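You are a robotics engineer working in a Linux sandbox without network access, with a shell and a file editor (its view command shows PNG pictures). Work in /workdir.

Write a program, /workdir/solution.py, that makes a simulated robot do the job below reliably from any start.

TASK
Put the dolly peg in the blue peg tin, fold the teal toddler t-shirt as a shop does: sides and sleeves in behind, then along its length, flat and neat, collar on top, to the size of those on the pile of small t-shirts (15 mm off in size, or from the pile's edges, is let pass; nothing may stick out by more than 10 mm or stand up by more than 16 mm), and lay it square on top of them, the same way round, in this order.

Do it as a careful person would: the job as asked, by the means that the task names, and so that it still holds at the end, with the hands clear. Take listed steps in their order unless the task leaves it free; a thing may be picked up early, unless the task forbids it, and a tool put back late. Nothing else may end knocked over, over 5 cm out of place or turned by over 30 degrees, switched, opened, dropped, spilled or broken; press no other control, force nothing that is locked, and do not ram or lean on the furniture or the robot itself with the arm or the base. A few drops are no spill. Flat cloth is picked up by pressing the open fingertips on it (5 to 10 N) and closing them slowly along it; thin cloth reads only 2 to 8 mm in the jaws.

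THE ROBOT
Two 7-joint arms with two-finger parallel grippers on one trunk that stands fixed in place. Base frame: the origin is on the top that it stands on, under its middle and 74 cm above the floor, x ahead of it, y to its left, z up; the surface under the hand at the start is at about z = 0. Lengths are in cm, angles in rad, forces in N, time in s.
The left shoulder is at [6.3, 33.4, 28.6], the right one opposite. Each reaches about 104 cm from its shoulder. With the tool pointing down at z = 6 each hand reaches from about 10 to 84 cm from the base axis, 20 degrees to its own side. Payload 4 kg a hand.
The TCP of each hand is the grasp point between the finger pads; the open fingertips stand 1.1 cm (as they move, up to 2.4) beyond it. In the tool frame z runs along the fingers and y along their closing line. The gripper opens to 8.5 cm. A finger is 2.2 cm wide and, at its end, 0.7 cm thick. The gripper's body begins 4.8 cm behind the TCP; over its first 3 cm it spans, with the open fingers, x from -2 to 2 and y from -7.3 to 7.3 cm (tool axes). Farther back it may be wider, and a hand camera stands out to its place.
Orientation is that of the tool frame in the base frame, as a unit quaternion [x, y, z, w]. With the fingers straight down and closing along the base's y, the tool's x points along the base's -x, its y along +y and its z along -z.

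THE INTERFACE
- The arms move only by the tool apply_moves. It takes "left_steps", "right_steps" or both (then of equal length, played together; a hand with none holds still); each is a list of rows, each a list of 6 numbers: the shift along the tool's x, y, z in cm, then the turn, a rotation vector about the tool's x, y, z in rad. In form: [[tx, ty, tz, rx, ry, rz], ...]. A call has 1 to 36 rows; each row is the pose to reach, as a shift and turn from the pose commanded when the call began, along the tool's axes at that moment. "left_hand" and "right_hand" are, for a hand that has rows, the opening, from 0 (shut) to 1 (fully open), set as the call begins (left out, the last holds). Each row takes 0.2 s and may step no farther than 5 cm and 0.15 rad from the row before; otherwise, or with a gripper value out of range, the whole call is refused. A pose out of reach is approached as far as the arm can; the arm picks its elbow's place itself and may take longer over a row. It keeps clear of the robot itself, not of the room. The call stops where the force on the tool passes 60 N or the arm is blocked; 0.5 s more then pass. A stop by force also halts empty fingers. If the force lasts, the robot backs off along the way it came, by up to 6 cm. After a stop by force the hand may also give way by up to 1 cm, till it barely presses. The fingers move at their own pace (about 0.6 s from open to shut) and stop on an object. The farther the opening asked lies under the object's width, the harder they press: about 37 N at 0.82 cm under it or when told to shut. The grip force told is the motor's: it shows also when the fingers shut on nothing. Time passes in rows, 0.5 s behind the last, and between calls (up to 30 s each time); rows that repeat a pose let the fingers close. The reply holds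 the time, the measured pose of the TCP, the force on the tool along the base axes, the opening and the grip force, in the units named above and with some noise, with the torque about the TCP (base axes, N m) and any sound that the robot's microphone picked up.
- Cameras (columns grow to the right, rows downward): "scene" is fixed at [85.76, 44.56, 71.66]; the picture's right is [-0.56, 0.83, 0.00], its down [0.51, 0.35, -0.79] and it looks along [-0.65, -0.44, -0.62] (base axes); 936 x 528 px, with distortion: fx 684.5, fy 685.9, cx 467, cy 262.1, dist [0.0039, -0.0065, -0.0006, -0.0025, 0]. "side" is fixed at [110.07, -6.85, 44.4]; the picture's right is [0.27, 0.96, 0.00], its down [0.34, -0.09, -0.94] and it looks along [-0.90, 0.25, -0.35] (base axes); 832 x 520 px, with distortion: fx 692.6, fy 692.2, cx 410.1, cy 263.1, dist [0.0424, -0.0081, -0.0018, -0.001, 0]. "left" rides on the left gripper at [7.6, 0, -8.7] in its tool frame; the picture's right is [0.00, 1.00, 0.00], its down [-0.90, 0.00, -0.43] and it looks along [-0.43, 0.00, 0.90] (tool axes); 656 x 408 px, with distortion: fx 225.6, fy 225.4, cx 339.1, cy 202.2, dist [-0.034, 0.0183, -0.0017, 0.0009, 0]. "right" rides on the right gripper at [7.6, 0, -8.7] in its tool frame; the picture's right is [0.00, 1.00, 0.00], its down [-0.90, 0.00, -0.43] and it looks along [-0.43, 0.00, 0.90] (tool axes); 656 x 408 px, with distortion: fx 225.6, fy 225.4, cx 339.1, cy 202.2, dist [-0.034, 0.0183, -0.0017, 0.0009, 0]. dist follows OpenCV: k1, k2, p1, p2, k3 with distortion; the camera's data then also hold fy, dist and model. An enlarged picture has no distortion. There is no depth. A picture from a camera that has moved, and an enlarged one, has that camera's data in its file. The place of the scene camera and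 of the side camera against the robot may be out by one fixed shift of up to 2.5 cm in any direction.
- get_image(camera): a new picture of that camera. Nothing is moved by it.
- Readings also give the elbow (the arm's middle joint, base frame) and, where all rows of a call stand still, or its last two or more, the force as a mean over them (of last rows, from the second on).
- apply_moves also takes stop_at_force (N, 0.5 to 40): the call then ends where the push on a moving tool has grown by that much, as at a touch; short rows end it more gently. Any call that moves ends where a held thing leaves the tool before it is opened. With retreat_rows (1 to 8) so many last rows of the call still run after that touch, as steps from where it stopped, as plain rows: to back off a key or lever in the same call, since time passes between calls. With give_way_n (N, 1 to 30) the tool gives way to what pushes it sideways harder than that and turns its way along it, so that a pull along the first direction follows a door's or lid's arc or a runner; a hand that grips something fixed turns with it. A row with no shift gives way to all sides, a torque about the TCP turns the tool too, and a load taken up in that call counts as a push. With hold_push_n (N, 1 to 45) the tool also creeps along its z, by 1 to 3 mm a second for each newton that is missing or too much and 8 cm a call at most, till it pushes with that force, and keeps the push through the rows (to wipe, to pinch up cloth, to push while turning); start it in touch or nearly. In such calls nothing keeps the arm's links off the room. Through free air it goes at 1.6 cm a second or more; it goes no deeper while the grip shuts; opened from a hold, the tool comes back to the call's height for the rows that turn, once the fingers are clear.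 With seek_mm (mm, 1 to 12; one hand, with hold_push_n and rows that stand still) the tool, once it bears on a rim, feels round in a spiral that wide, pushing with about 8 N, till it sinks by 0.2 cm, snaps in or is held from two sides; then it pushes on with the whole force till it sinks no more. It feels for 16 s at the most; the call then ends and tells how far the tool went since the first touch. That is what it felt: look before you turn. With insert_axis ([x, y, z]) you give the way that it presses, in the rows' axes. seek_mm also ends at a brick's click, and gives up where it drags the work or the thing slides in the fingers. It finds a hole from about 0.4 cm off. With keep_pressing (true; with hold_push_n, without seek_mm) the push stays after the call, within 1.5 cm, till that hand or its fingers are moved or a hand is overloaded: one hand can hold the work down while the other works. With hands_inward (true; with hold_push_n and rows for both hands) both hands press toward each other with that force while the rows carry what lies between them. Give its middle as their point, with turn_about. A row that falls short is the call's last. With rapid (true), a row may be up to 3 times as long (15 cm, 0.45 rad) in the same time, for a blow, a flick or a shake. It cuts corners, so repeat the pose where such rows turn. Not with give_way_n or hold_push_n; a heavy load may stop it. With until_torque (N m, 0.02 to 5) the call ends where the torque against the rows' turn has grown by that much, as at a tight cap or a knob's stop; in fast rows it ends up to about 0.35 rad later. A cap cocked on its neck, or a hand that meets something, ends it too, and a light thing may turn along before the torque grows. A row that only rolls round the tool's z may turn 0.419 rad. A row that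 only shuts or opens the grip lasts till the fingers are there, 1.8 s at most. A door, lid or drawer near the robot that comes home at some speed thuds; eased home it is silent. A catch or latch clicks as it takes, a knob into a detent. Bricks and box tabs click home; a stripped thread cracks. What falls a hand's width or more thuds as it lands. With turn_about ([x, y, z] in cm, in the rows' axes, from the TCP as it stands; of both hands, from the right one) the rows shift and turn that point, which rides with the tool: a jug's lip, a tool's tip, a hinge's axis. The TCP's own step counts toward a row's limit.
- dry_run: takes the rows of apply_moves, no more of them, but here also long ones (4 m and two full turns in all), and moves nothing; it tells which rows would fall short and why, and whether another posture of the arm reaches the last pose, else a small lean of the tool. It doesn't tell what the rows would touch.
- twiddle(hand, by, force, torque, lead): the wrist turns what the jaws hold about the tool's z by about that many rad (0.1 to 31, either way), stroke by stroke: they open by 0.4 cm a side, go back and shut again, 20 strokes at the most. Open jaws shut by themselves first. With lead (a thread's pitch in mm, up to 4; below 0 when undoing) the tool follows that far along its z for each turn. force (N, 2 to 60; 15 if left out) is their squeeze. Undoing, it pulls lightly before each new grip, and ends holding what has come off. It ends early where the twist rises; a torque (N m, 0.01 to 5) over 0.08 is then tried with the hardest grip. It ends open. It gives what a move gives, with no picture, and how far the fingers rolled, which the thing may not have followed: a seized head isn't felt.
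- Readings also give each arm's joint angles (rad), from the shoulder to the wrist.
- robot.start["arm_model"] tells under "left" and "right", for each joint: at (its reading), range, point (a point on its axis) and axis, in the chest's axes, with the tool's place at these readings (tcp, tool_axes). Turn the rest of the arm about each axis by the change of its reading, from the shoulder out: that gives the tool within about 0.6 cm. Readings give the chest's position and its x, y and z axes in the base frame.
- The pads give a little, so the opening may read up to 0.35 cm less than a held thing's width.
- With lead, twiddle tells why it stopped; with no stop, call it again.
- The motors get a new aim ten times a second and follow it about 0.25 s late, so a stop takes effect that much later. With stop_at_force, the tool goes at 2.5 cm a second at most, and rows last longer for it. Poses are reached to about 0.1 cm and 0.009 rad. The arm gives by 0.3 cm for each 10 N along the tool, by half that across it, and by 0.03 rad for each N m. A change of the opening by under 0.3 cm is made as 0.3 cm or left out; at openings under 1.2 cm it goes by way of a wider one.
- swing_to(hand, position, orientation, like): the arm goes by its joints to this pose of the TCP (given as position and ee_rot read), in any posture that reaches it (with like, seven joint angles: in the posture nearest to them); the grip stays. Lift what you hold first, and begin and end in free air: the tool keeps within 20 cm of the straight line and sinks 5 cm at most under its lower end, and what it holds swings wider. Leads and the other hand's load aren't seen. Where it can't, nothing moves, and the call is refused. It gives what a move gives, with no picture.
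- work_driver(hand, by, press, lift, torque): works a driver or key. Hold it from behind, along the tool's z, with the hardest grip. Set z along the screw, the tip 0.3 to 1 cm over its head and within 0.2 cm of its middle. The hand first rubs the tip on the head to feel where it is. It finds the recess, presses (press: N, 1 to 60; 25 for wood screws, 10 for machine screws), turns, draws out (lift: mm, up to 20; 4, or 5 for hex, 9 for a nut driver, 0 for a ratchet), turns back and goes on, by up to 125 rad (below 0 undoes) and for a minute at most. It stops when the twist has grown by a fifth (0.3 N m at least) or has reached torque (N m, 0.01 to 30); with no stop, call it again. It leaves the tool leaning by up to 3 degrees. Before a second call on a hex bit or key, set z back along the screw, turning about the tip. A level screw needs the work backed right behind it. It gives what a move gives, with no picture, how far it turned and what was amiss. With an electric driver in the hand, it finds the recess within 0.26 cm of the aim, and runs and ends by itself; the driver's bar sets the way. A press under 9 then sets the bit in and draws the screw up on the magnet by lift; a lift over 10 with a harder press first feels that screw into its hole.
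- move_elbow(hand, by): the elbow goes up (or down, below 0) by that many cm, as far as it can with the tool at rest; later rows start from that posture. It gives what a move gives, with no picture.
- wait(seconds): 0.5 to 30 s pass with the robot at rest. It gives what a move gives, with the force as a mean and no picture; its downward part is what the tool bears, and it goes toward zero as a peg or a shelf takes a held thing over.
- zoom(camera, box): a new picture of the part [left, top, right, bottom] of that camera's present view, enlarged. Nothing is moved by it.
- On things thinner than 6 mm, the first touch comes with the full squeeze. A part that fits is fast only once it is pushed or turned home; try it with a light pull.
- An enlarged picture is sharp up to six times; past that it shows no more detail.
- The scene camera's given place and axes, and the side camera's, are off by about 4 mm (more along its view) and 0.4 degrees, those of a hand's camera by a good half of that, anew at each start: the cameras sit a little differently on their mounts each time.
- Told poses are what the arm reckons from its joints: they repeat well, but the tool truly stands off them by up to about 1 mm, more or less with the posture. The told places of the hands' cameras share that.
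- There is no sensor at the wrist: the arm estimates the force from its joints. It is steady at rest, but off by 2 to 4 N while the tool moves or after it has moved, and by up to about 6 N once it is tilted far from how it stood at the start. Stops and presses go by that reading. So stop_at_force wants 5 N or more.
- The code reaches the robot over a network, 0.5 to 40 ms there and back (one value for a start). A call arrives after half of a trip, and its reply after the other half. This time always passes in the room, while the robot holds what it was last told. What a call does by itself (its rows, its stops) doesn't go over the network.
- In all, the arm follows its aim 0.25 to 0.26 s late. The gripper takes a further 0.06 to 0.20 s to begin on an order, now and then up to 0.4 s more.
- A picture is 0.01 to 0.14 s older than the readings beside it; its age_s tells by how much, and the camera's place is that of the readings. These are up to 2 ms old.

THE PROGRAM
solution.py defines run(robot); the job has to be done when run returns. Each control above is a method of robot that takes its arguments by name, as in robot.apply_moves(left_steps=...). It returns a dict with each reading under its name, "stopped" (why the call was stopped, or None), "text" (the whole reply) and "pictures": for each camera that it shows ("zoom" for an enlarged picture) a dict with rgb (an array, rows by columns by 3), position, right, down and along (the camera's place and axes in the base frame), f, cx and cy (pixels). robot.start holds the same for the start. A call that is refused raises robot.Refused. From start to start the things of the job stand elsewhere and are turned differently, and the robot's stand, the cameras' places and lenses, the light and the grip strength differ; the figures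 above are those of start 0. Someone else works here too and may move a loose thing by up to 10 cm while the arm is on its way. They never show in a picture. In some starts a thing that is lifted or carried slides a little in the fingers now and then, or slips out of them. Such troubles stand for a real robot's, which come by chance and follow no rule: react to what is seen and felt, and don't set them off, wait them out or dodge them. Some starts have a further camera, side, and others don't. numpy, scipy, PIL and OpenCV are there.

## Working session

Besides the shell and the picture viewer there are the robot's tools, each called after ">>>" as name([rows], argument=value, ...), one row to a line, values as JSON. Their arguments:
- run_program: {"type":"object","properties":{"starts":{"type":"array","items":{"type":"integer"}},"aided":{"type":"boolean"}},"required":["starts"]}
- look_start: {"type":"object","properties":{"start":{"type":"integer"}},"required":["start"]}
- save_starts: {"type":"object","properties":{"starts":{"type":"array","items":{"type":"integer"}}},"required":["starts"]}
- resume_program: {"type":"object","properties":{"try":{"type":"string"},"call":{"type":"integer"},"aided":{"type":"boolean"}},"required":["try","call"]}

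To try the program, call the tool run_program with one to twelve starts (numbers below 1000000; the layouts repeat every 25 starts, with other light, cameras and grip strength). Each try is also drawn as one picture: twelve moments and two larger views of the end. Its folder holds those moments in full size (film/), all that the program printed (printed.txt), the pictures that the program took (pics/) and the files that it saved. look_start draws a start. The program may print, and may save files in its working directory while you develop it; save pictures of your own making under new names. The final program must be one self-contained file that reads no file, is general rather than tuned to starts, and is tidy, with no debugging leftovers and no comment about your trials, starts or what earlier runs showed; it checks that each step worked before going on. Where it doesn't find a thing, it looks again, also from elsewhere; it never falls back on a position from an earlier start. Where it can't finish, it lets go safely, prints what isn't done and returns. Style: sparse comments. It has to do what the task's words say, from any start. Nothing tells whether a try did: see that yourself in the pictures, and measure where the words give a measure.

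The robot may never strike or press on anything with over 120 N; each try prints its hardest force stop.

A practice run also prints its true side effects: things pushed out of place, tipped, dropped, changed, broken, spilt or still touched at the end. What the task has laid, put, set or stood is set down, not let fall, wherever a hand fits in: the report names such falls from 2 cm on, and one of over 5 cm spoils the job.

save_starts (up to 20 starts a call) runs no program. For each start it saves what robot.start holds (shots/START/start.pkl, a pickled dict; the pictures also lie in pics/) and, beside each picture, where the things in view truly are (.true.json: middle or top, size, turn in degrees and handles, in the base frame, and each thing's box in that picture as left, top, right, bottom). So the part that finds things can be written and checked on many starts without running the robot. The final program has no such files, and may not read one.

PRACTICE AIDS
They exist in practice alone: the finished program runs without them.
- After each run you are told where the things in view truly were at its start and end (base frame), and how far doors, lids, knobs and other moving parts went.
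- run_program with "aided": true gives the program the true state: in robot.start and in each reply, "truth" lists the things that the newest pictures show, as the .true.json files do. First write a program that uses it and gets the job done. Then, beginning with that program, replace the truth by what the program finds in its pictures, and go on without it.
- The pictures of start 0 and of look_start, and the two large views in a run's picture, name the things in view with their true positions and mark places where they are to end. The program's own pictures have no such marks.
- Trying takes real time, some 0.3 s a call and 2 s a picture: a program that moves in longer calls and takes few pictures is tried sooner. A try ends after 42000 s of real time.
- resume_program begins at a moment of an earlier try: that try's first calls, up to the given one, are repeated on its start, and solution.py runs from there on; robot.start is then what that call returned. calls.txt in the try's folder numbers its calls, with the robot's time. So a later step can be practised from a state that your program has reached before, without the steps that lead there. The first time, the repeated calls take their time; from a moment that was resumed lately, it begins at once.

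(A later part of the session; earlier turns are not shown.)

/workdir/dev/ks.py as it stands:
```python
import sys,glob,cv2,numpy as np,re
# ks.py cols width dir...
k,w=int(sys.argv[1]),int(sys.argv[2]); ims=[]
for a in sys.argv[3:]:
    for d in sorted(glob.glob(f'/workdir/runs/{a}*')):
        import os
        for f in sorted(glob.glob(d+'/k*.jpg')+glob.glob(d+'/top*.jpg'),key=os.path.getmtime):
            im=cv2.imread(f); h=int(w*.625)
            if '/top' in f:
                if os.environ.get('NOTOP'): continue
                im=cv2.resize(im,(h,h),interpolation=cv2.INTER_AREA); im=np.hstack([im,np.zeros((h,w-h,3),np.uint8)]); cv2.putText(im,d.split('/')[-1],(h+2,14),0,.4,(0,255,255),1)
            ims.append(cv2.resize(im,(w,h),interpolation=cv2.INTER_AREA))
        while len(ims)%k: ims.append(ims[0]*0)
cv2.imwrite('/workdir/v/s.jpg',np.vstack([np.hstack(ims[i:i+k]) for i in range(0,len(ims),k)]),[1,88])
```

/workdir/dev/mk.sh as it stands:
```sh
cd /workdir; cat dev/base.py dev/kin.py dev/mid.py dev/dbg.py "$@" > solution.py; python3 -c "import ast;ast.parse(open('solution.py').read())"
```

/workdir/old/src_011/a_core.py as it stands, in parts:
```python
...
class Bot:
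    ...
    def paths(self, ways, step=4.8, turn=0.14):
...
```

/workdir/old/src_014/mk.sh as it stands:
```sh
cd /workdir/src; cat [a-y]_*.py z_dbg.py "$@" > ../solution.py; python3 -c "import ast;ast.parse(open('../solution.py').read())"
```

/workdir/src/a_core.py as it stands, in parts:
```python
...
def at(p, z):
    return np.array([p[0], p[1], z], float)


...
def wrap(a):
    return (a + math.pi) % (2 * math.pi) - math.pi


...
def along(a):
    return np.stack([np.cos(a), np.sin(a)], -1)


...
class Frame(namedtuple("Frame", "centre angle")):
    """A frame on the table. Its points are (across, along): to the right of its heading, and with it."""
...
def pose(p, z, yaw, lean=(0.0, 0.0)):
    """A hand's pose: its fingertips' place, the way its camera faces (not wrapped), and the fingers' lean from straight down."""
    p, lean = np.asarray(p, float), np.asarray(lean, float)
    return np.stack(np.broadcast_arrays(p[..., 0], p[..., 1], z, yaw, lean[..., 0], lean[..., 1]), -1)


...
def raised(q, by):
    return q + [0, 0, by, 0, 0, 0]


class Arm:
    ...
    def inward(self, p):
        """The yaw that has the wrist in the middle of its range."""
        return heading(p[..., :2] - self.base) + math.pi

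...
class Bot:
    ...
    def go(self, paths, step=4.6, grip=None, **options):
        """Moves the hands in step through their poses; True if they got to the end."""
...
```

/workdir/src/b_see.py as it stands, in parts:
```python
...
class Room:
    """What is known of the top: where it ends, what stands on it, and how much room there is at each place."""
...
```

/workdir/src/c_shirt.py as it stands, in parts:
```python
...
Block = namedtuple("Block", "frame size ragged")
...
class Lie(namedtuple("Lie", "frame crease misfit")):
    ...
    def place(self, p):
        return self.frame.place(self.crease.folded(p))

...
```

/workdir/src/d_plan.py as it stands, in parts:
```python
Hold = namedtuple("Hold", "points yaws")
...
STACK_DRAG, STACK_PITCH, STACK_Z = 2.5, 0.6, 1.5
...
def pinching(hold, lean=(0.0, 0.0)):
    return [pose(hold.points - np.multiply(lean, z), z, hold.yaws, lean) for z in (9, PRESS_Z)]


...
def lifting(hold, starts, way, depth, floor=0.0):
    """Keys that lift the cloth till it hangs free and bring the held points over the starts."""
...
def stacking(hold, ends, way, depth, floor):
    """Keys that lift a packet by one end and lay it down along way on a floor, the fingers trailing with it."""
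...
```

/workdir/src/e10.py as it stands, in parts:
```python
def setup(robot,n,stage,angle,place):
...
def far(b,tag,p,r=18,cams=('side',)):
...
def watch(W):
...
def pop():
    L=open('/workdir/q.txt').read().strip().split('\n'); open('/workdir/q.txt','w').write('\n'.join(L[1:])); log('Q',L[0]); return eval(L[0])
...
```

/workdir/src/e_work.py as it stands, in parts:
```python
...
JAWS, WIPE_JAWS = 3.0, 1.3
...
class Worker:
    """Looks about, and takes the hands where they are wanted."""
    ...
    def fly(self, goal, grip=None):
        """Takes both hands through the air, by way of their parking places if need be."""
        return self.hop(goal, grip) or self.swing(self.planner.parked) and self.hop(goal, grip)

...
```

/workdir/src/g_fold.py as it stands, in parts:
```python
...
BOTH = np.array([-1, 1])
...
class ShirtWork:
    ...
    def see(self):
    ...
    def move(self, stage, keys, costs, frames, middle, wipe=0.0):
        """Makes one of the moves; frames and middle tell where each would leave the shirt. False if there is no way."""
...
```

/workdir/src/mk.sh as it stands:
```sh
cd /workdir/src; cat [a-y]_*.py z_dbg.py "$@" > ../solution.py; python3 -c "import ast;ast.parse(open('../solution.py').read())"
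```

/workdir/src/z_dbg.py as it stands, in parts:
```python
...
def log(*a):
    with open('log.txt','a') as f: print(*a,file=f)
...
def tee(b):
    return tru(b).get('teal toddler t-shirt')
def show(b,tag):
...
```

View /workdir/v/s.jpg

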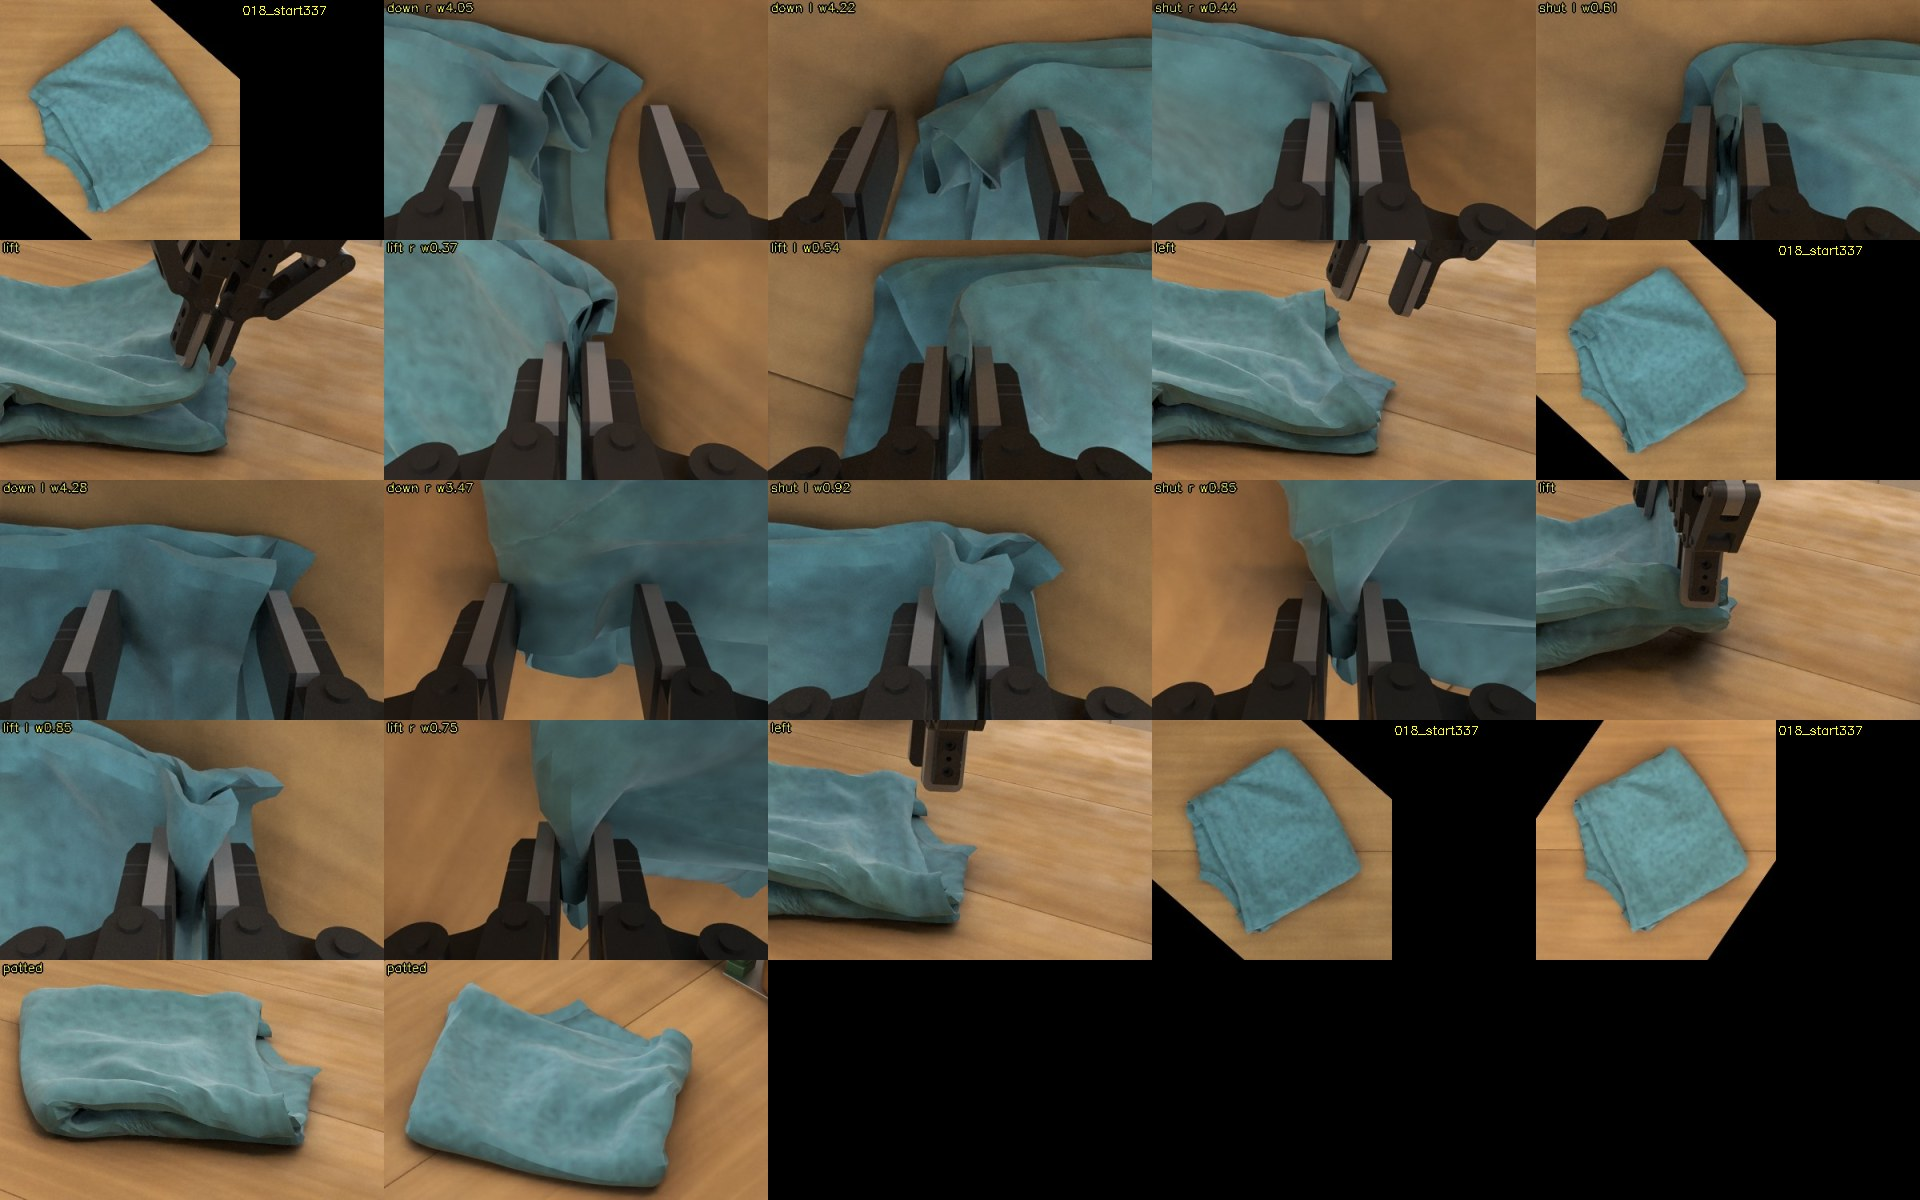

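```bash
cd /workdir; cat > src/x1.txt <<'E'
SLACK=3.5
def experiment(robot):
    global JAWS
    P=dict(lean=0.0,inset=2.3,jaws=4.0,gx=7.0,loss=2.0,pitch=0.6,z=1.5,yaw=math.pi/2,dz=0.0,drag=2.5); P.update(pop())
    G=globals(); G.update(STACK_PITCH=P['pitch'],STACK_Z=P['z'],STACK_DRAG=P['drag'])
    W,S=setup(robot,337,'packet',123,(36.3,6.4)); watch(W); b=W.bot; gx=P['gx']; JAWS=P['jaws']
    blk=Block(Frame(np.array([36.4,6.4]),math.radians(122.6)),np.array([19.4,19.9]),0); f=blk.frame
    hold=Hold(f.place([(-gx,8.5-P['inset']),(gx,7.6-P['inset'])]),f.angle+P['yaw'])
    depth=8.05-P['inset']+blk.size[1]/2
    ends=S.pile.frame.place(np.c_[-gx*BOTH,np.full(2,depth-blk.size[1]/2-P['loss'])])
    keys=stacking(hold,ends,along(S.pile.frame.angle),depth-P['loss'],Room.LOW)
    keys[:2]=pinching(hold,-along(f.angle)*P['lean']); keys[1]=raised(keys[1],P['dz'])
    S.move('stacked',keys,0.0,S.pile.frame,(0,0))
    c=S.see(); far(W.bot,'final',at(S.pile.frame.centre,4),14,('side','scene'))
E
cat > q.txt <<'E'
dict(lean=.12,inset=2.6,loss=1,dz=-.1)
dict(yaw=0,inset=2.0,jaws=3.2,loss=1)
dict(lean=.45,inset=1.4,dz=-.25)
E
sh src/mk.sh e9.py e10.py x1.txt
```

```text
(no output)
```

>>> resume_program(try="017_start337", call=158, aided=true)

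```text
start 337: the program ran to its end; ended at 315 s after 26 calls; force stops 0; side effects: none; picture: runs/019_start337/film.png
truly, at the start (base frame, cm): dolly peg middle [47.3, -39.7, 0.8], turned -67.0 degrees; peg tin top [59.9, -29.5, 0.4], turned -115.0 degrees; teal toddler t-shirt middle [38.8, -4.7, 2.3], its own corners (two of the hem, then the upper outer ends) [[30.9, -9.2, 0.2], [39.3, -12.7, 1.5], [46.7, -11.5, 1.1], [32.5, 4.0, 0.1]], the middle of its top edge [50.1, -4.8, 1.5], 24% lying open; folded red t-shirt middle [29.1, -31.1, 3.0], turned -59.0 degrees; folded cream t-shirt middle [29.8, -31.5, 1.0], turned -61.0 degrees; blue peg tin middle [59.9, -29.5, 1.8], turned -115.0 degrees
truly, at the end (base frame, cm): dolly peg middle [59.8, -29.5, 1.2], turned -116.0 degrees; peg tin top [59.9, -29.5, 0.4], turned -115.0 degrees; teal toddler t-shirt middle [28.0, -32.0, 5.7], its own corners (two of the hem, then the upper outer ends) [[29.9, -22.3, 6.4], [38.4, -32.1, 5.7], [25.1, -29.1, 7.4], [31.4, -28.4, 5.1]], the middle of its top edge [36.4, -31.3, 4.6], 29% lying open; brown carton back top flap middle [43.4, 56.5, 1.1], turned to 0.0 degrees (shut 90.0, open 0.0); brown carton right top flap middle [43.0, 53.0, 0.4], turned to -0.0 degrees (shut 90.0, open 0.0); brown carton back wall middle [34.5, 56.5, 1.1], turned to 178.0 degrees (shut 90.0, open 0.0); brown carton right wall middle [34.5, 53.0, 0.4], turned to 2.0 degrees (shut 90.0, open 0.0); green tape gun middle [37.9, 34.2, 2.9], turned 5.0 degrees; brown carton right bottom flap middle [26.0, 53.0, 0.4], turned to -0.0 degrees (shut 90.0, open 0.0); brown carton back bottom flap middle [25.6, 56.5, 1.1], turned to 0.0 degrees (shut 90.0, open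 0.0); brown carton front top flap middle [43.4, 71.5, 0.2], turned to 0.0 degrees (shut 90.0, open 0.0); brown carton left top flap middle [43.0, 75.0, 0.8], turned to 0.0 degrees (shut 90.0, open 0.0); brown carton left wall middle [34.5, 75.0, 0.8], turned to 2.0 degrees (shut 90.0, open 0.0); brown carton left bottom flap middle [26.0, 75.0, 0.8], turned to 0.0 degrees (shut 90.0, open 0.0)
truly, parts that move: brown carton right top flap turns from 90 (shut) to 0 (open) degrees: -0 at the start, -0 to -0 on the way, -0 at the end; brown carton right wall turns from 90 (shut) to 0 (open) degrees: 2 at the start, 2 to 2 on the way, 2 at the end; brown carton right bottom flap turns from 90 (shut) to 0 (open) degrees: -0 at the start, -0 to -0 on the way, -0 at the end; brown carton back top flap turns from 90 (shut) to 0 (open) degrees: 0 at the start, 0 to 0 on the way, 0 at the end; brown carton back wall turns from 90 (shut) to 0 (open) degrees: 178 at the start, 178 to 178 on the way, 178 at the end; brown carton back bottom flap turns from 90 (shut) to 0 (open) degrees: 0 at the start, 0 to 0 on the way, 0 at the end; brown carton front top flap turns from 90 (shut) to 0 (open) degrees: 0 at the start, 0 to 0 on the way, 0 at the end; brown carton left top flap turns from 90 (shut) to 0 (open) degrees: 0 at the start, 0 to 0 on the way, 0 at the end
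```

>>> resume_program(try="017_start337", call=158, aided=true)

```text
start 337: the program ran to its end; ended at 318 s after 26 calls; force stops 0; side effects: none; picture: runs/020_start337/film.png
truly, at the start (base frame, cm): dolly peg middle [47.3, -39.7, 0.8], turned -67.0 degrees; peg tin top [59.9, -29.5, 0.4], turned -115.0 degrees; teal toddler t-shirt middle [38.8, -4.7, 2.3], its own corners (two of the hem, then the upper outer ends) [[30.9, -9.2, 0.2], [39.3, -12.7, 1.5], [46.7, -11.5, 1.1], [32.5, 4.0, 0.1]], the middle of its top edge [50.1, -4.8, 1.5], 24% lying open; folded red t-shirt middle [29.1, -31.1, 3.0], turned -59.0 degrees; folded cream t-shirt middle [29.8, -31.5, 1.0], turned -61.0 degrees; blue peg tin middle [59.9, -29.5, 1.8], turned -115.0 degrees
truly, at the end (base frame, cm): dolly peg middle [59.8, -29.5, 1.2], turned -116.0 degrees; peg tin top [59.9, -29.5, 0.4], turned -115.0 degrees; teal toddler t-shirt middle [26.2, -24.8, 4.1], its own corners (two of the hem, then the upper outer ends) [[29.7, -25.4, 6.9], [37.0, -36.0, 7.0], [27.5, -19.5, 2.8], [23.6, -19.2, 0.4]], the middle of its top edge [18.0, -16.6, 0.4], 33% lying open; brown carton back top flap middle [43.4, 56.5, 1.1], turned to 0.0 degrees (shut 90.0, open 0.0); brown carton right top flap middle [43.0, 53.0, 0.4], turned to -0.0 degrees (shut 90.0, open 0.0); brown carton back wall middle [34.5, 56.5, 1.1], turned to 178.0 degrees (shut 90.0, open 0.0); brown carton right wall middle [34.5, 53.0, 0.4], turned to 2.0 degrees (shut 90.0, open 0.0); green tape gun middle [37.9, 34.2, 2.9], turned 5.0 degrees; brown carton right bottom flap middle [26.0, 53.0, 0.4], turned to -0.0 degrees (shut 90.0, open 0.0); brown carton back bottom flap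 middle [25.6, 56.5, 1.1], turned to 0.0 degrees (shut 90.0, open 0.0); brown carton front top flap middle [43.4, 71.5, 0.2], turned to 0.0 degrees (shut 90.0, open 0.0); brown carton left top flap middle [43.0, 75.0, 0.8], turned to 0.0 degrees (shut 90.0, open 0.0); brown carton left wall middle [34.5, 75.0, 0.8], turned to 2.0 degrees (shut 90.0, open 0.0); brown carton left bottom flap middle [26.0, 75.0, 0.8], turned to 0.0 degrees (shut 90.0, open 0.0)
truly, parts that move: brown carton right top flap turns from 90 (shut) to 0 (open) degrees: -0 at the start, -0 to -0 on the way, -0 at the end; brown carton right wall turns from 90 (shut) to 0 (open) degrees: 2 at the start, 2 to 2 on the way, 2 at the end; brown carton right bottom flap turns from 90 (shut) to 0 (open) degrees: -0 at the start, -0 to -0 on the way, -0 at the end; brown carton back top flap turns from 90 (shut) to 0 (open) degrees: 0 at the start, 0 to 0 on the way, 0 at the end; brown carton back wall turns from 90 (shut) to 0 (open) degrees: 178 at the start, 178 to 178 on the way, 178 at the end; brown carton back bottom flap turns from 90 (shut) to 0 (open) degrees: 0 at the start, 0 to 0 on the way, 0 at the end; brown carton front top flap turns from 90 (shut) to 0 (open) degrees: 0 at the start, 0 to 0 on the way, 0 at the end; brown carton left top flap turns from 90 (shut) to 0 (open) degrees: 0 at the start, 0 to 0 on the way, 0 at the end
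```

>>> resume_program(try="017_start337", call=158, aided=true)

```text
start 337: the program ran to its end; ended at 321 s after 26 calls; force stops 0; side effects: none; picture: runs/021_start337/film.png
truly, at the start (base frame, cm): dolly peg middle [47.3, -39.7, 0.8], turned -67.0 degrees; peg tin top [59.9, -29.5, 0.4], turned -115.0 degrees; teal toddler t-shirt middle [38.8, -4.7, 2.3], its own corners (two of the hem, then the upper outer ends) [[30.9, -9.2, 0.2], [39.3, -12.7, 1.5], [46.7, -11.5, 1.1], [32.5, 4.0, 0.1]], the middle of its top edge [50.1, -4.8, 1.5], 24% lying open; folded red t-shirt middle [29.1, -31.1, 3.0], turned -59.0 degrees; folded cream t-shirt middle [29.8, -31.5, 1.0], turned -61.0 degrees; blue peg tin middle [59.9, -29.5, 1.8], turned -115.0 degrees
truly, at the end (base frame, cm): dolly peg middle [59.8, -29.5, 1.2], turned -116.0 degrees; peg tin top [59.9, -29.5, 0.4], turned -115.0 degrees; teal toddler t-shirt middle [23.4, -25.8, 3.7], its own corners (two of the hem, then the upper outer ends) [[30.1, -23.4, 6.0], [37.2, -33.5, 5.1], [24.9, -20.3, 2.4], [20.3, -19.7, 0.5]], the middle of its top edge [14.4, -17.5, 0.5], 37% lying open; brown carton back top flap middle [43.4, 56.5, 1.1], turned to 0.0 degrees (shut 90.0, open 0.0); brown carton right top flap middle [43.0, 53.0, 0.4], turned to -0.0 degrees (shut 90.0, open 0.0); brown carton back wall middle [34.5, 56.5, 1.1], turned to 178.0 degrees (shut 90.0, open 0.0); brown carton right wall middle [34.5, 53.0, 0.4], turned to 2.0 degrees (shut 90.0, open 0.0); green tape gun middle [37.9, 34.2, 2.9], turned 5.0 degrees; brown carton right bottom flap middle [26.0, 53.0, 0.4], turned to -0.0 degrees (shut 90.0, open 0.0); brown carton back bottom flap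 middle [25.6, 56.5, 1.1], turned to 0.0 degrees (shut 90.0, open 0.0); brown carton front top flap middle [43.4, 71.5, 0.2], turned to 0.0 degrees (shut 90.0, open 0.0); brown carton left top flap middle [43.0, 75.0, 0.8], turned to 0.0 degrees (shut 90.0, open 0.0); brown carton left wall middle [34.5, 75.0, 0.8], turned to 2.0 degrees (shut 90.0, open 0.0); brown carton left bottom flap middle [26.0, 75.0, 0.8], turned to 0.0 degrees (shut 90.0, open 0.0)
truly, parts that move: brown carton right wall turns from 90 (shut) to 0 (open) degrees: 2 at the start, 2 to 2 on the way, 2 at the end; brown carton right top flap turns from 90 (shut) to 0 (open) degrees: -0 at the start, -0 to -0 on the way, -0 at the end; brown carton right bottom flap turns from 90 (shut) to 0 (open) degrees: -0 at the start, -0 to -0 on the way, -0 at the end; brown carton back wall turns from 90 (shut) to 0 (open) degrees: 178 at the start, 178 to 178 on the way, 178 at the end; brown carton back top flap turns from 90 (shut) to 0 (open) degrees: 0 at the start, 0 to 0 on the way, 0 at the end; brown carton back bottom flap turns from 90 (shut) to 0 (open) degrees: 0 at the start, 0 to 0 on the way, 0 at the end; brown carton front top flap turns from 90 (shut) to 0 (open) degrees: 0 at the start, 0 to 0 on the way, 0 at the end; brown carton left top flap turns from 90 (shut) to 0 (open) degrees: 0 at the start, 0 to 0 on the way, 0 at the end
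```

```bash
cd /workdir; cat runs/0{19,20,21}_start337/log.txt | grep -E "^Q|pinch|corners|NO R|CUT|area|top|Error" | cut -c1-260; python3 dev/ks.py 5 384 019 020 021
```

```text
Q dict(lean=.12,inset=2.6,loss=1,dz=-.1)
[   92r 297.4s]  pinch True {'right': [27.32, 7.6, -0.05, 3.71, 0.13, -0.06], 'left': [39.6, 14.39, -0.05, 3.71, -0.0, -0.14]}  | l [39.9, 14.6, 3.0] w0.75 g14.1 F[0.6, -0.2, 9.7] | r [27.1, 7.9, 3.1] w0.71 g17.1 F[-1.2, -0.6, 9.4]
        tee [[39.3,14.2,0.3],[27.3,8.1,1.5],[40.4,8.3,0.8],[34.6,10.0,0.9]] neck [29.2,10.7,0.3] top 4.3 open 0.28
        tee [[29.1,-23.7,5.7],[36.7,-34.7,6.7],[25.2,-29.1,7.4],[31.5,-28.5,5.7]] neck [33.7,-33.3,6.5] top 9.7 open 0.25
        tee [[29.9,-22.3,6.4],[38.4,-32.1,5.7],[25.1,-29.1,7.4],[31.4,-28.4,5.1]] neck [36.4,-31.3,4.6] top 8.8 open 0.29
        area 336 print 35 block [29.1, -31.1] 32.8 size [18.8, 18.3] ragged 0.3 | true centre [28.0, -32.0, 5.7] size None yaw None
        corners vs pile [[-0.7, -0.8], [0.3, -0.2], [0.9, 1.0], [-0.1, 0.4]]
Q dict(yaw=0,inset=2.0,jaws=3.2,loss=1)
[  200r 301.6s]  pinch True {'right': [27.0, 8.1, 0.05, 2.14, 0.0, 0.0], 'left': [39.28, 14.89, 0.05, 2.14, 0.0, 0.0]}  | l [39.5, 14.8, 3.0] w0.75 g16.9 F[-1.2, 1.2, 12.8] | r [27.1, 8.4, 3.1] w0.65 g7.2 F[-0.3, 0.2, 9.2]
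        tee [[38.3,15.6,0.4],[27.1,9.9,0.3],[41.1,7.6,1.0],[35.4,9.4,0.8]] neck [29.2,11.5,0.2] top 4.3 open 0.29
        tee [[30.1,-24.3,6.4],[36.1,-35.0,7.1],[27.6,-19.6,2.8],[23.6,-19.2,0.4]] neck [18.0,-16.6,0.4] top 8.7 open 0.32
        tee [[29.7,-25.4,6.9],[37.0,-36.0,7.0],[27.5,-19.5,2.8],[23.6,-19.2,0.4]] neck [18.0,-16.6,0.4] top 8.8 open 0.33
        area 343 print 0 block [28.2, -26.1] -11.7 size [16.8, 24.1] ragged 4.3 | true centre [26.2, -24.8, 4.1] size None yaw None
        corners vs pile [[6.2, 6.6], [0.8, -4.7], [-15.6, -2.9], [-10.1, 8.4]]
Q dict(lean=.45,inset=1.4,dz=-.25)
[  118r 302.7s]  pinch True {'right': [26.67, 8.63, -0.2, 3.71, 0.31, -0.34], 'left': [38.94, 15.41, -0.2, 3.71, 0.18, -0.42]}  | l [38.6, 16.3, 2.7] w0.68 g8.5 F[-0.5, -0.4, 6.4] | r [26.0, 9.5, 2.8] w0.37 g20.2 F[0.4, -0.8, 5.6]
        tee [[38.2,15.2,0.3],[27.3,9.3,0.8],[40.8,7.6,0.9],[35.1,9.2,0.9]] neck [28.8,11.3,0.2] top 4.3 open 0.3
        tee [[29.2,-23.3,6.0],[36.2,-34.2,6.1],[24.9,-20.3,2.3],[20.3,-19.7,0.5]] neck [14.4,-17.5,0.4] top 7.8 open 0.36
        tee [[30.1,-23.4,6.0],[37.2,-33.5,5.1],[24.9,-20.3,2.4],[20.3,-19.7,0.5]] neck [14.4,-17.5,0.5] top 7.8 open 0.37
        area 384 print 0 block [27.2, -27.7] -14.1 size [16.2, 27.0] ragged 5.9 | true centre [23.4, -25.8, 3.7] size None yaw None
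        corners vs pile [[8.9, 5.7], [2.6, -5.8], [-16.6, -5.3], [-10.3, 6.2]]
```

View /workdir/v/s.jpg

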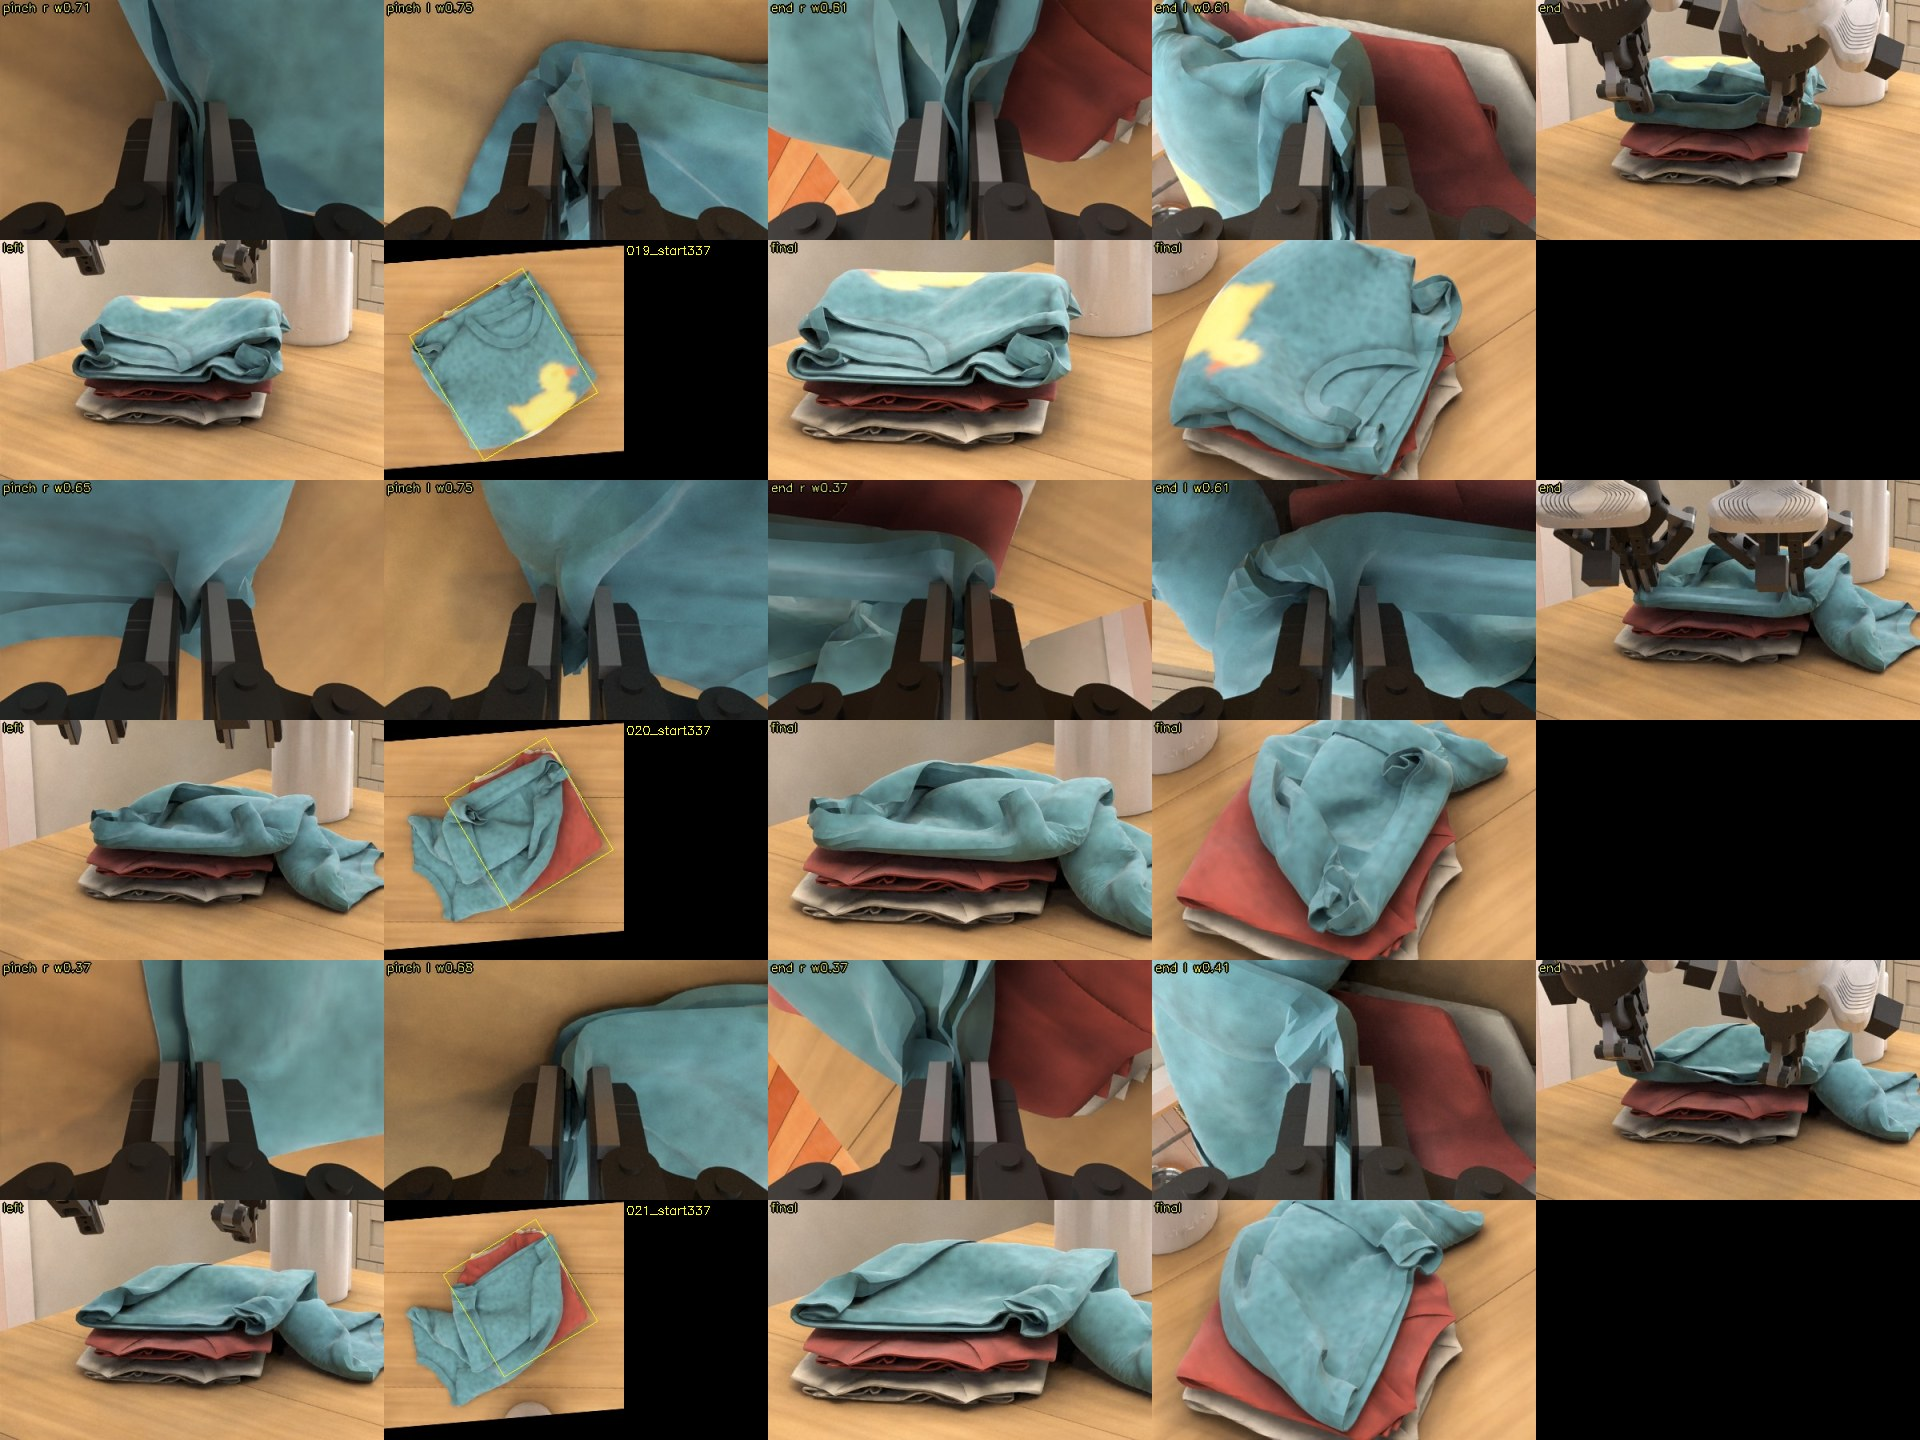

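```bash
cd /workdir; cat q.txt; ls runs | tail -5; cat runs/019_start337/log.txt | cut -c1-260; sed -n '158,190p' runs/019_start337/calls.txt | tr '\n' ';'
```

```text
018_start337
019_start337
020_start337
021_start337
cams337.pkl
Q dict(lean=.12,inset=2.6,loss=1,dz=-.1)
variant None
MOVE stacked
[   92r 297.4s]  pinch True {'right': [27.32, 7.6, -0.05, 3.71, 0.13, -0.06], 'left': [39.6, 14.39, -0.05, 3.71, -0.0, -0.14]}  | l [39.9, 14.6, 3.0] w0.75 g14.1 F[0.6, -0.2, 9.7] | r [27.1, 7.9, 3.1] w0.71 g17.1 F[-1.2, -0.6, 9.4]
        tee [[39.3,14.2,0.3],[27.3,8.1,1.5],[40.4,8.3,0.8],[34.6,10.0,0.9]] neck [29.2,10.7,0.3] top 4.3 open 0.28
        joints [[0.531, 0.625, 0.195, 2.143, -0.677, 0.4, -0.309], [0.948, 0.78, -0.361, 1.792, 0.62, 0.712, -1.143]]
[  291r 304.6s]  carry True {'right': [36.39, -34.82, 5.8, 5.32, -0.52, -0.26], 'left': [29.19, -22.82, 5.8, 5.15, -0.61, -0.46]}  | l [30.5, -21.8, 7.5] w0.61 g11.1 F[-0.3, 0.0, 0.2] | r [37.6, -34.1, 7.8] w0.61 g14.1 F[0.2, -1.1, 0.9]
        tee [[29.1,-23.7,5.7],[36.7,-34.7,6.7],[25.2,-29.1,7.4],[31.5,-28.5,5.7]] neck [33.7,-33.3,6.5] top 9.7 open 0.25
   -> stacked angle 31 place [29.0, -31.1] took 350r
[  357r 314.8s] SEE 1 stacked  | l [46.0, 50.9, 28.4] w2.99 g0.0 F[0.4, -0.6, -1.2] | r [25.4, -31.4, 48.5] w8.53 g0.1 F[-0.8, 0.3, 0.1]
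        tee [[29.9,-22.3,6.4],[38.4,-32.1,5.7],[25.1,-29.1,7.4],[31.4,-28.4,5.1]] neck [36.4,-31.3,4.6] top 8.8 open 0.29
        area 336 print 35 block [29.1, -31.1] 32.8 size [18.8, 18.3] ragged 0.3 | true centre [28.0, -32.0, 5.7] size None yaw None
        corners vs pile [[-0.7, -0.8], [0.3, -0.2], [0.9, 1.0], [-0.1, 0.4]]
end 359
158 283.6 s zoom;159 287.9 s dry_run;160 293.4 s apply_moves;161 293.5 s dry_run;162 294.6 s apply_moves;163 295.7 s apply_moves;164 297.4 s apply_moves;165 297.5 s zoom;166 297.5 s zoom;167 302.3 s apply_moves;168 302.4 s get_image;169 302.4 s get_image;170 304.6 s apply_moves;171 304.6 s get_image;172 304.7 s get_image;173 304.7 s zoom;174 304.8 s zoom;175 304.9 s zoom;176 306.0 s apply_moves;177 308.1 s apply_moves;178 308.2 s zoom;179 308.2 s dry_run;180 314.8 s apply_moves;181 314.8 s get_image;182 314.9 s zoom;183 315.0 s zoom;184 315.1 s zoom;
```

```bash
cd /workdir; cat > src/x1.txt <<'E'
SLACK=3.5
def zfold(hold,frame,gx,depth,floor,hem_y,end_y,P):
    way=-along(frame.angle); x=gx*BOTH*-1
    at_y=lambda y:frame.place(np.c_[x,[y,y]])
    up=depth/2+P['up']; back=hem_y-(depth-up+P['curve'])
    keys=lifting(hold,at_y(hem_y+P['drag']),way,depth,floor); yaw=keys[-1][...,3]
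    keys+=[pose(at_y(hem_y+P['drag']-3),floor+depth-3,yaw),pose(at_y((hem_y+back)/2),floor+(depth+up)/2-3,yaw),pose(at_y(back),floor+up,yaw)]
    R=end_y-back
    for a in np.arange(1,6)*math.pi/10:
        t=a/(math.pi/2); r=1-P['low']*math.sin(2*a)
        keys.append(pose(at_y(back+R*math.sin(a)*r),floor+1.8+(up-1.8)*math.cos(a)*r,yaw,way*P['pitch']*t))
    return keys
def pat(W,S,f,floor,pts):
    b=W.bot; s='right'
    for x,y in pts:
        p=f.place([x,y]); i=b.arm[s].inward(p); yaw=i+wrap(2*(f.angle-i))/2
        if abs(b.cmd[s][2]-floor-7)>1: g=S.planner.parked.copy(); g[1]=pose(p,floor+7,yaw); W.fly(g,{s:3})
        b.go({s:[pose(p,floor+7,yaw),pose(p,floor+2,yaw),pose(p,floor+0.6,yaw),pose(p,floor+0.6,yaw),pose(p,floor+7,yaw)]}); log('pat',x,y,tee(b) and tee(b)['top_z'])
def experiment(robot):
    global JAWS
    P=dict(mode='B',lean=0.1,inset=2.2,jaws=3.5,gx=7.0,pitch=0.6,up=0,curve=2.5,drag=3,low=0.1,loss=1); P.update(pop()); gx=P['gx']; JAWS=P['jaws']
    if P['mode']=='B':
        W,S=setup(robot,337,'strip',123,(40.7,-1)); watch(W); b=W.bot
        f=Frame(np.array([40.8,-0.8]),math.radians(123.1))
        hold=Hold(f.place([(-gx,17.9-P['inset']),(gx,17.1-P['inset'])]),f.angle+math.pi/2)
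        keys=zfold(hold,S.pile.frame,gx,34,Room.LOW,7,8.3-P['inset']-P['loss'],P)
        keys[:2]=pinching(hold,-along(f.angle)*P['lean']); keys[1]=raised(keys[1],-.1)
        carry=Worker.carry
        def carry2(self,paths):
            n=len(next(iter(paths.values())))
            for lo,hi in ((0,n-8),(n-8,n-5),(n-5,n-2)):
                b.go({s:p[lo:hi] for s,p in paths.items()}); show(b,'part'); far(b,'part',at(S.pile.frame.centre,6+(n-hi)*2),16+(n-hi)*2.5,('side','scene'))
            return carry(self,{s:p[n-2:] for s,p in paths.items()})
        Worker.carry=carry2
        S.move('stacked',keys,0.0,S.pile.frame,(0,0))
    else:
        W,S=setup(robot,337,'packet',123,(36.3,6.4)); watch(W); b=W.bot
        f=Frame(np.array([36.4,6.4]),math.radians(122.6)); x=np.array([0.0]) if P['mode']=='G1' else gx*BOTH
        hold=Hold(f.place(np.c_[x,0*x-10+P['inset']]),f.angle+math.pi/2); globals().update(STACK_PITCH=P['pitch'])
        keys=stacking(hold,S.pile.frame.place(np.c_[-x,0*x-10+P['inset']+P['loss']]),-along(S.pile.frame.angle),18,Room.LOW)
        if len(x)==1:
            turn=wrap(S.pile.frame.angle-f.angle+math.pi)
            keys=[np.concatenate([q[...,:3],q[...,:1]*0+f.angle+math.pi/2+turn*np.clip((i-3)/4,0,1),q[...,4:]],-1) for i,q in enumerate(keys)]
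        carry=Worker.carry
        def carry2(self,paths):
            n=len(next(iter(paths.values())))
            for lo,hi in ((0,n-4),(n-4,n-2)):
                b.go({s:p[lo:hi] for s,p in paths.items()}); show(b,'part'); far(b,'part',at(S.pile.frame.centre,6+(n-hi)*2),16+(n-hi)*2.5,('side','scene'))
            return carry(self,{s:p[n-2:] for s,p in paths.items()})
        Worker.carry=carry2
        S.move('stacked',keys,0.0,S.pile.frame,(0,0))
    c=S.see(); far(W.bot,'final',at(S.pile.frame.centre,4),14,('side','scene'))
    if S.stage=='stacked':
        pat(W,S,S.pile.frame,4.1,[(-6,-7),(0,-7),(6,-7),(6,-1),(0,-1),(-6,-1)])
        c=S.see(); far(W.bot,'patted',at(S.pile.frame.centre,4),14,('side','scene'))
E
cat > q.txt <<'E'
dict(mode='B')
dict(mode='G1',inset=2.2,jaws=5,pitch=0.1)
E
sh src/mk.sh e9.py e10.py x1.txt
```

```text
(no output)
```

>>> resume_program(try="015_start337", call=133, aided=true)

```text
start 337: the program ran to its end; ended at 280 s after 17 calls; force stops 0; side effects: duck tee is still touched; picture: runs/022_start337/film.png
truly, at the start (base frame, cm): dolly peg middle [47.3, -39.7, 0.8], turned -67.0 degrees; peg tin top [59.9, -29.5, 0.4], turned -115.0 degrees; teal toddler t-shirt middle [38.8, -4.7, 2.3], its own corners (two of the hem, then the upper outer ends) [[30.9, -9.2, 0.2], [39.3, -12.7, 1.5], [46.7, -11.5, 1.1], [32.5, 4.0, 0.1]], the middle of its top edge [50.1, -4.8, 1.5], 24% lying open; folded red t-shirt middle [29.1, -31.1, 3.0], turned -59.0 degrees; folded cream t-shirt middle [29.8, -31.5, 1.0], turned -61.0 degrees; blue peg tin middle [59.9, -29.5, 1.8], turned -115.0 degrees
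truly, at the end (base frame, cm): dolly peg middle [59.8, -29.5, 1.2], turned -116.0 degrees; peg tin top [59.9, -29.5, 0.4], turned -115.0 degrees; teal toddler t-shirt middle [28.7, -31.0, 7.0], its own corners (two of the hem, then the upper outer ends) [[35.3, -20.0, 2.7], [44.9, -30.5, 3.5], [32.1, -34.8, 5.7], [30.6, -29.0, 12.7]], the middle of its top edge [28.8, -35.1, 14.4], 31% lying open; folded red t-shirt middle [29.1, -31.1, 3.0], turned -59.0 degrees; folded cream t-shirt middle [29.8, -31.5, 1.0], turned -61.0 degrees; blue peg tin middle [59.9, -29.5, 1.8], turned -115.0 degrees
truly, parts that move: brown carton back top flap turns from 90 (shut) to 0 (open) degrees: 0 at the start, 0 to 0 on the way, 0 at the end; brown carton right top flap turns from 90 (shut) to 0 (open) degrees: -0 at the start, -0 to -0 on the way, -0 at the end; brown carton back wall turns from 90 (shut) to 0 (open) degrees: 178 at the start, 178 to 178 on the way, 178 at the end; brown carton right wall turns from 90 (shut) to 0 (open) degrees: 2 at the start, 2 to 2 on the way, 2 at the end; brown carton right bottom flap turns from 90 (shut) to 0 (open) degrees: -0 at the start, -0 to -0 on the way, -0 at the end; brown carton back bottom flap turns from 90 (shut) to 0 (open) degrees: 0 at the start, 0 to 0 on the way, 0 at the end; brown carton front top flap turns from 90 (shut) to 0 (open) degrees: 0 at the start, 0 to 0 on the way, 0 at the end; brown carton left top flap turns from 90 (shut) to 0 (open) degrees: 0 at the start, 0 to 0 on the way, 0 at the end
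CRASH Traceback (most recent call last):
  File "solution.py", line 1488, in run
    try: experiment(robot)
         ~~~~~~~~~~^^^^^^^
  File "solution.py", line 1526, in experiment
    S.move('stacked',keys,0.0,S.pile.frame,(0,0))
    ~~~~~~^^^^^^^^^^^^^^^^^^^^^^^^^^^^^^^^^^^^^^^
  File "solution.py", line 1423, in move2
    log(f'MOVE {stage}'); ok=move(self,stage,*a); S['ops']+=ok
                             ~~~~^^^^^^^^^^^^^^^
  File "solution.py", line 1163, in move
    route, done = self.worker.handle(self.planner.routes(path(leaving(keys)), costs), wipe)
                  ~~~~~~~~~~~~~~~~~~^^^^^^^^^^^^^^^^^^^^^^^^^^^^^^^^^^^^^^^^^^^^^^^^^^^^^^^
  File "solution.py", line 971, in handle
    done = self.pinch({s: p[1] for s, p in paths.items()}) and self.carry({s: p[2:-1] for s, p in paths.items()})
                                                               ~~~~~~~~~~^^^^^^^^^^^^^^^^^^^^^^^^^^^^^^^^^^^^^^^^
  File "solution.py", line 1524, in carry2
    return carry(self,{s:p[n-2:] for s,p in paths.items()})
  File "solution.py", line 1481, in carry2
    ok=carry(self,paths); peek(b,'end',paths); far(b,'end',mid(paths)); return ok
  File "solution.py", line 1393, in carry2
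    self.bot.go({s:p[:n-4] for s,p in paths.items()}); snap(self.bot); paths={s:p[n-4:] for s,p in paths.items()}
    ~~~~~~~~~~~^^^^^^^^^^^^^^^^^^^^^^^^^^^^^^^^^^^^^^
  File "solution.py", line 1373, in go2
    ok=go(self,paths,*a,**k)
  File "solution.py", line 204, in go
    paths = self.steps(paths, step, 0.145)
  File "solution.py", line 199, in steps
    return {s: np.vstack([np.linspace(a, b, n + 1)[1:] for a, b, n in zip(path, path[1:], counts)])
               ~~~~~~~~~^^^^^^^^^^^^^^^^^^^^^^^^^^^^^^^^^^^^^^^^^^^^^^^^^^^^^^^^^^^^^^^^^^^^^^^^^^^
    return _nx.concatenate(arrs, 0, dtype=dtype, casting=casting)
           ~~~~~~~~~~~~~~~^^^^^^^^^^^^^^^^^^^^^^^^^^^^^^^^^^^^^^^
ValueError: need at least one array to concatenate
```

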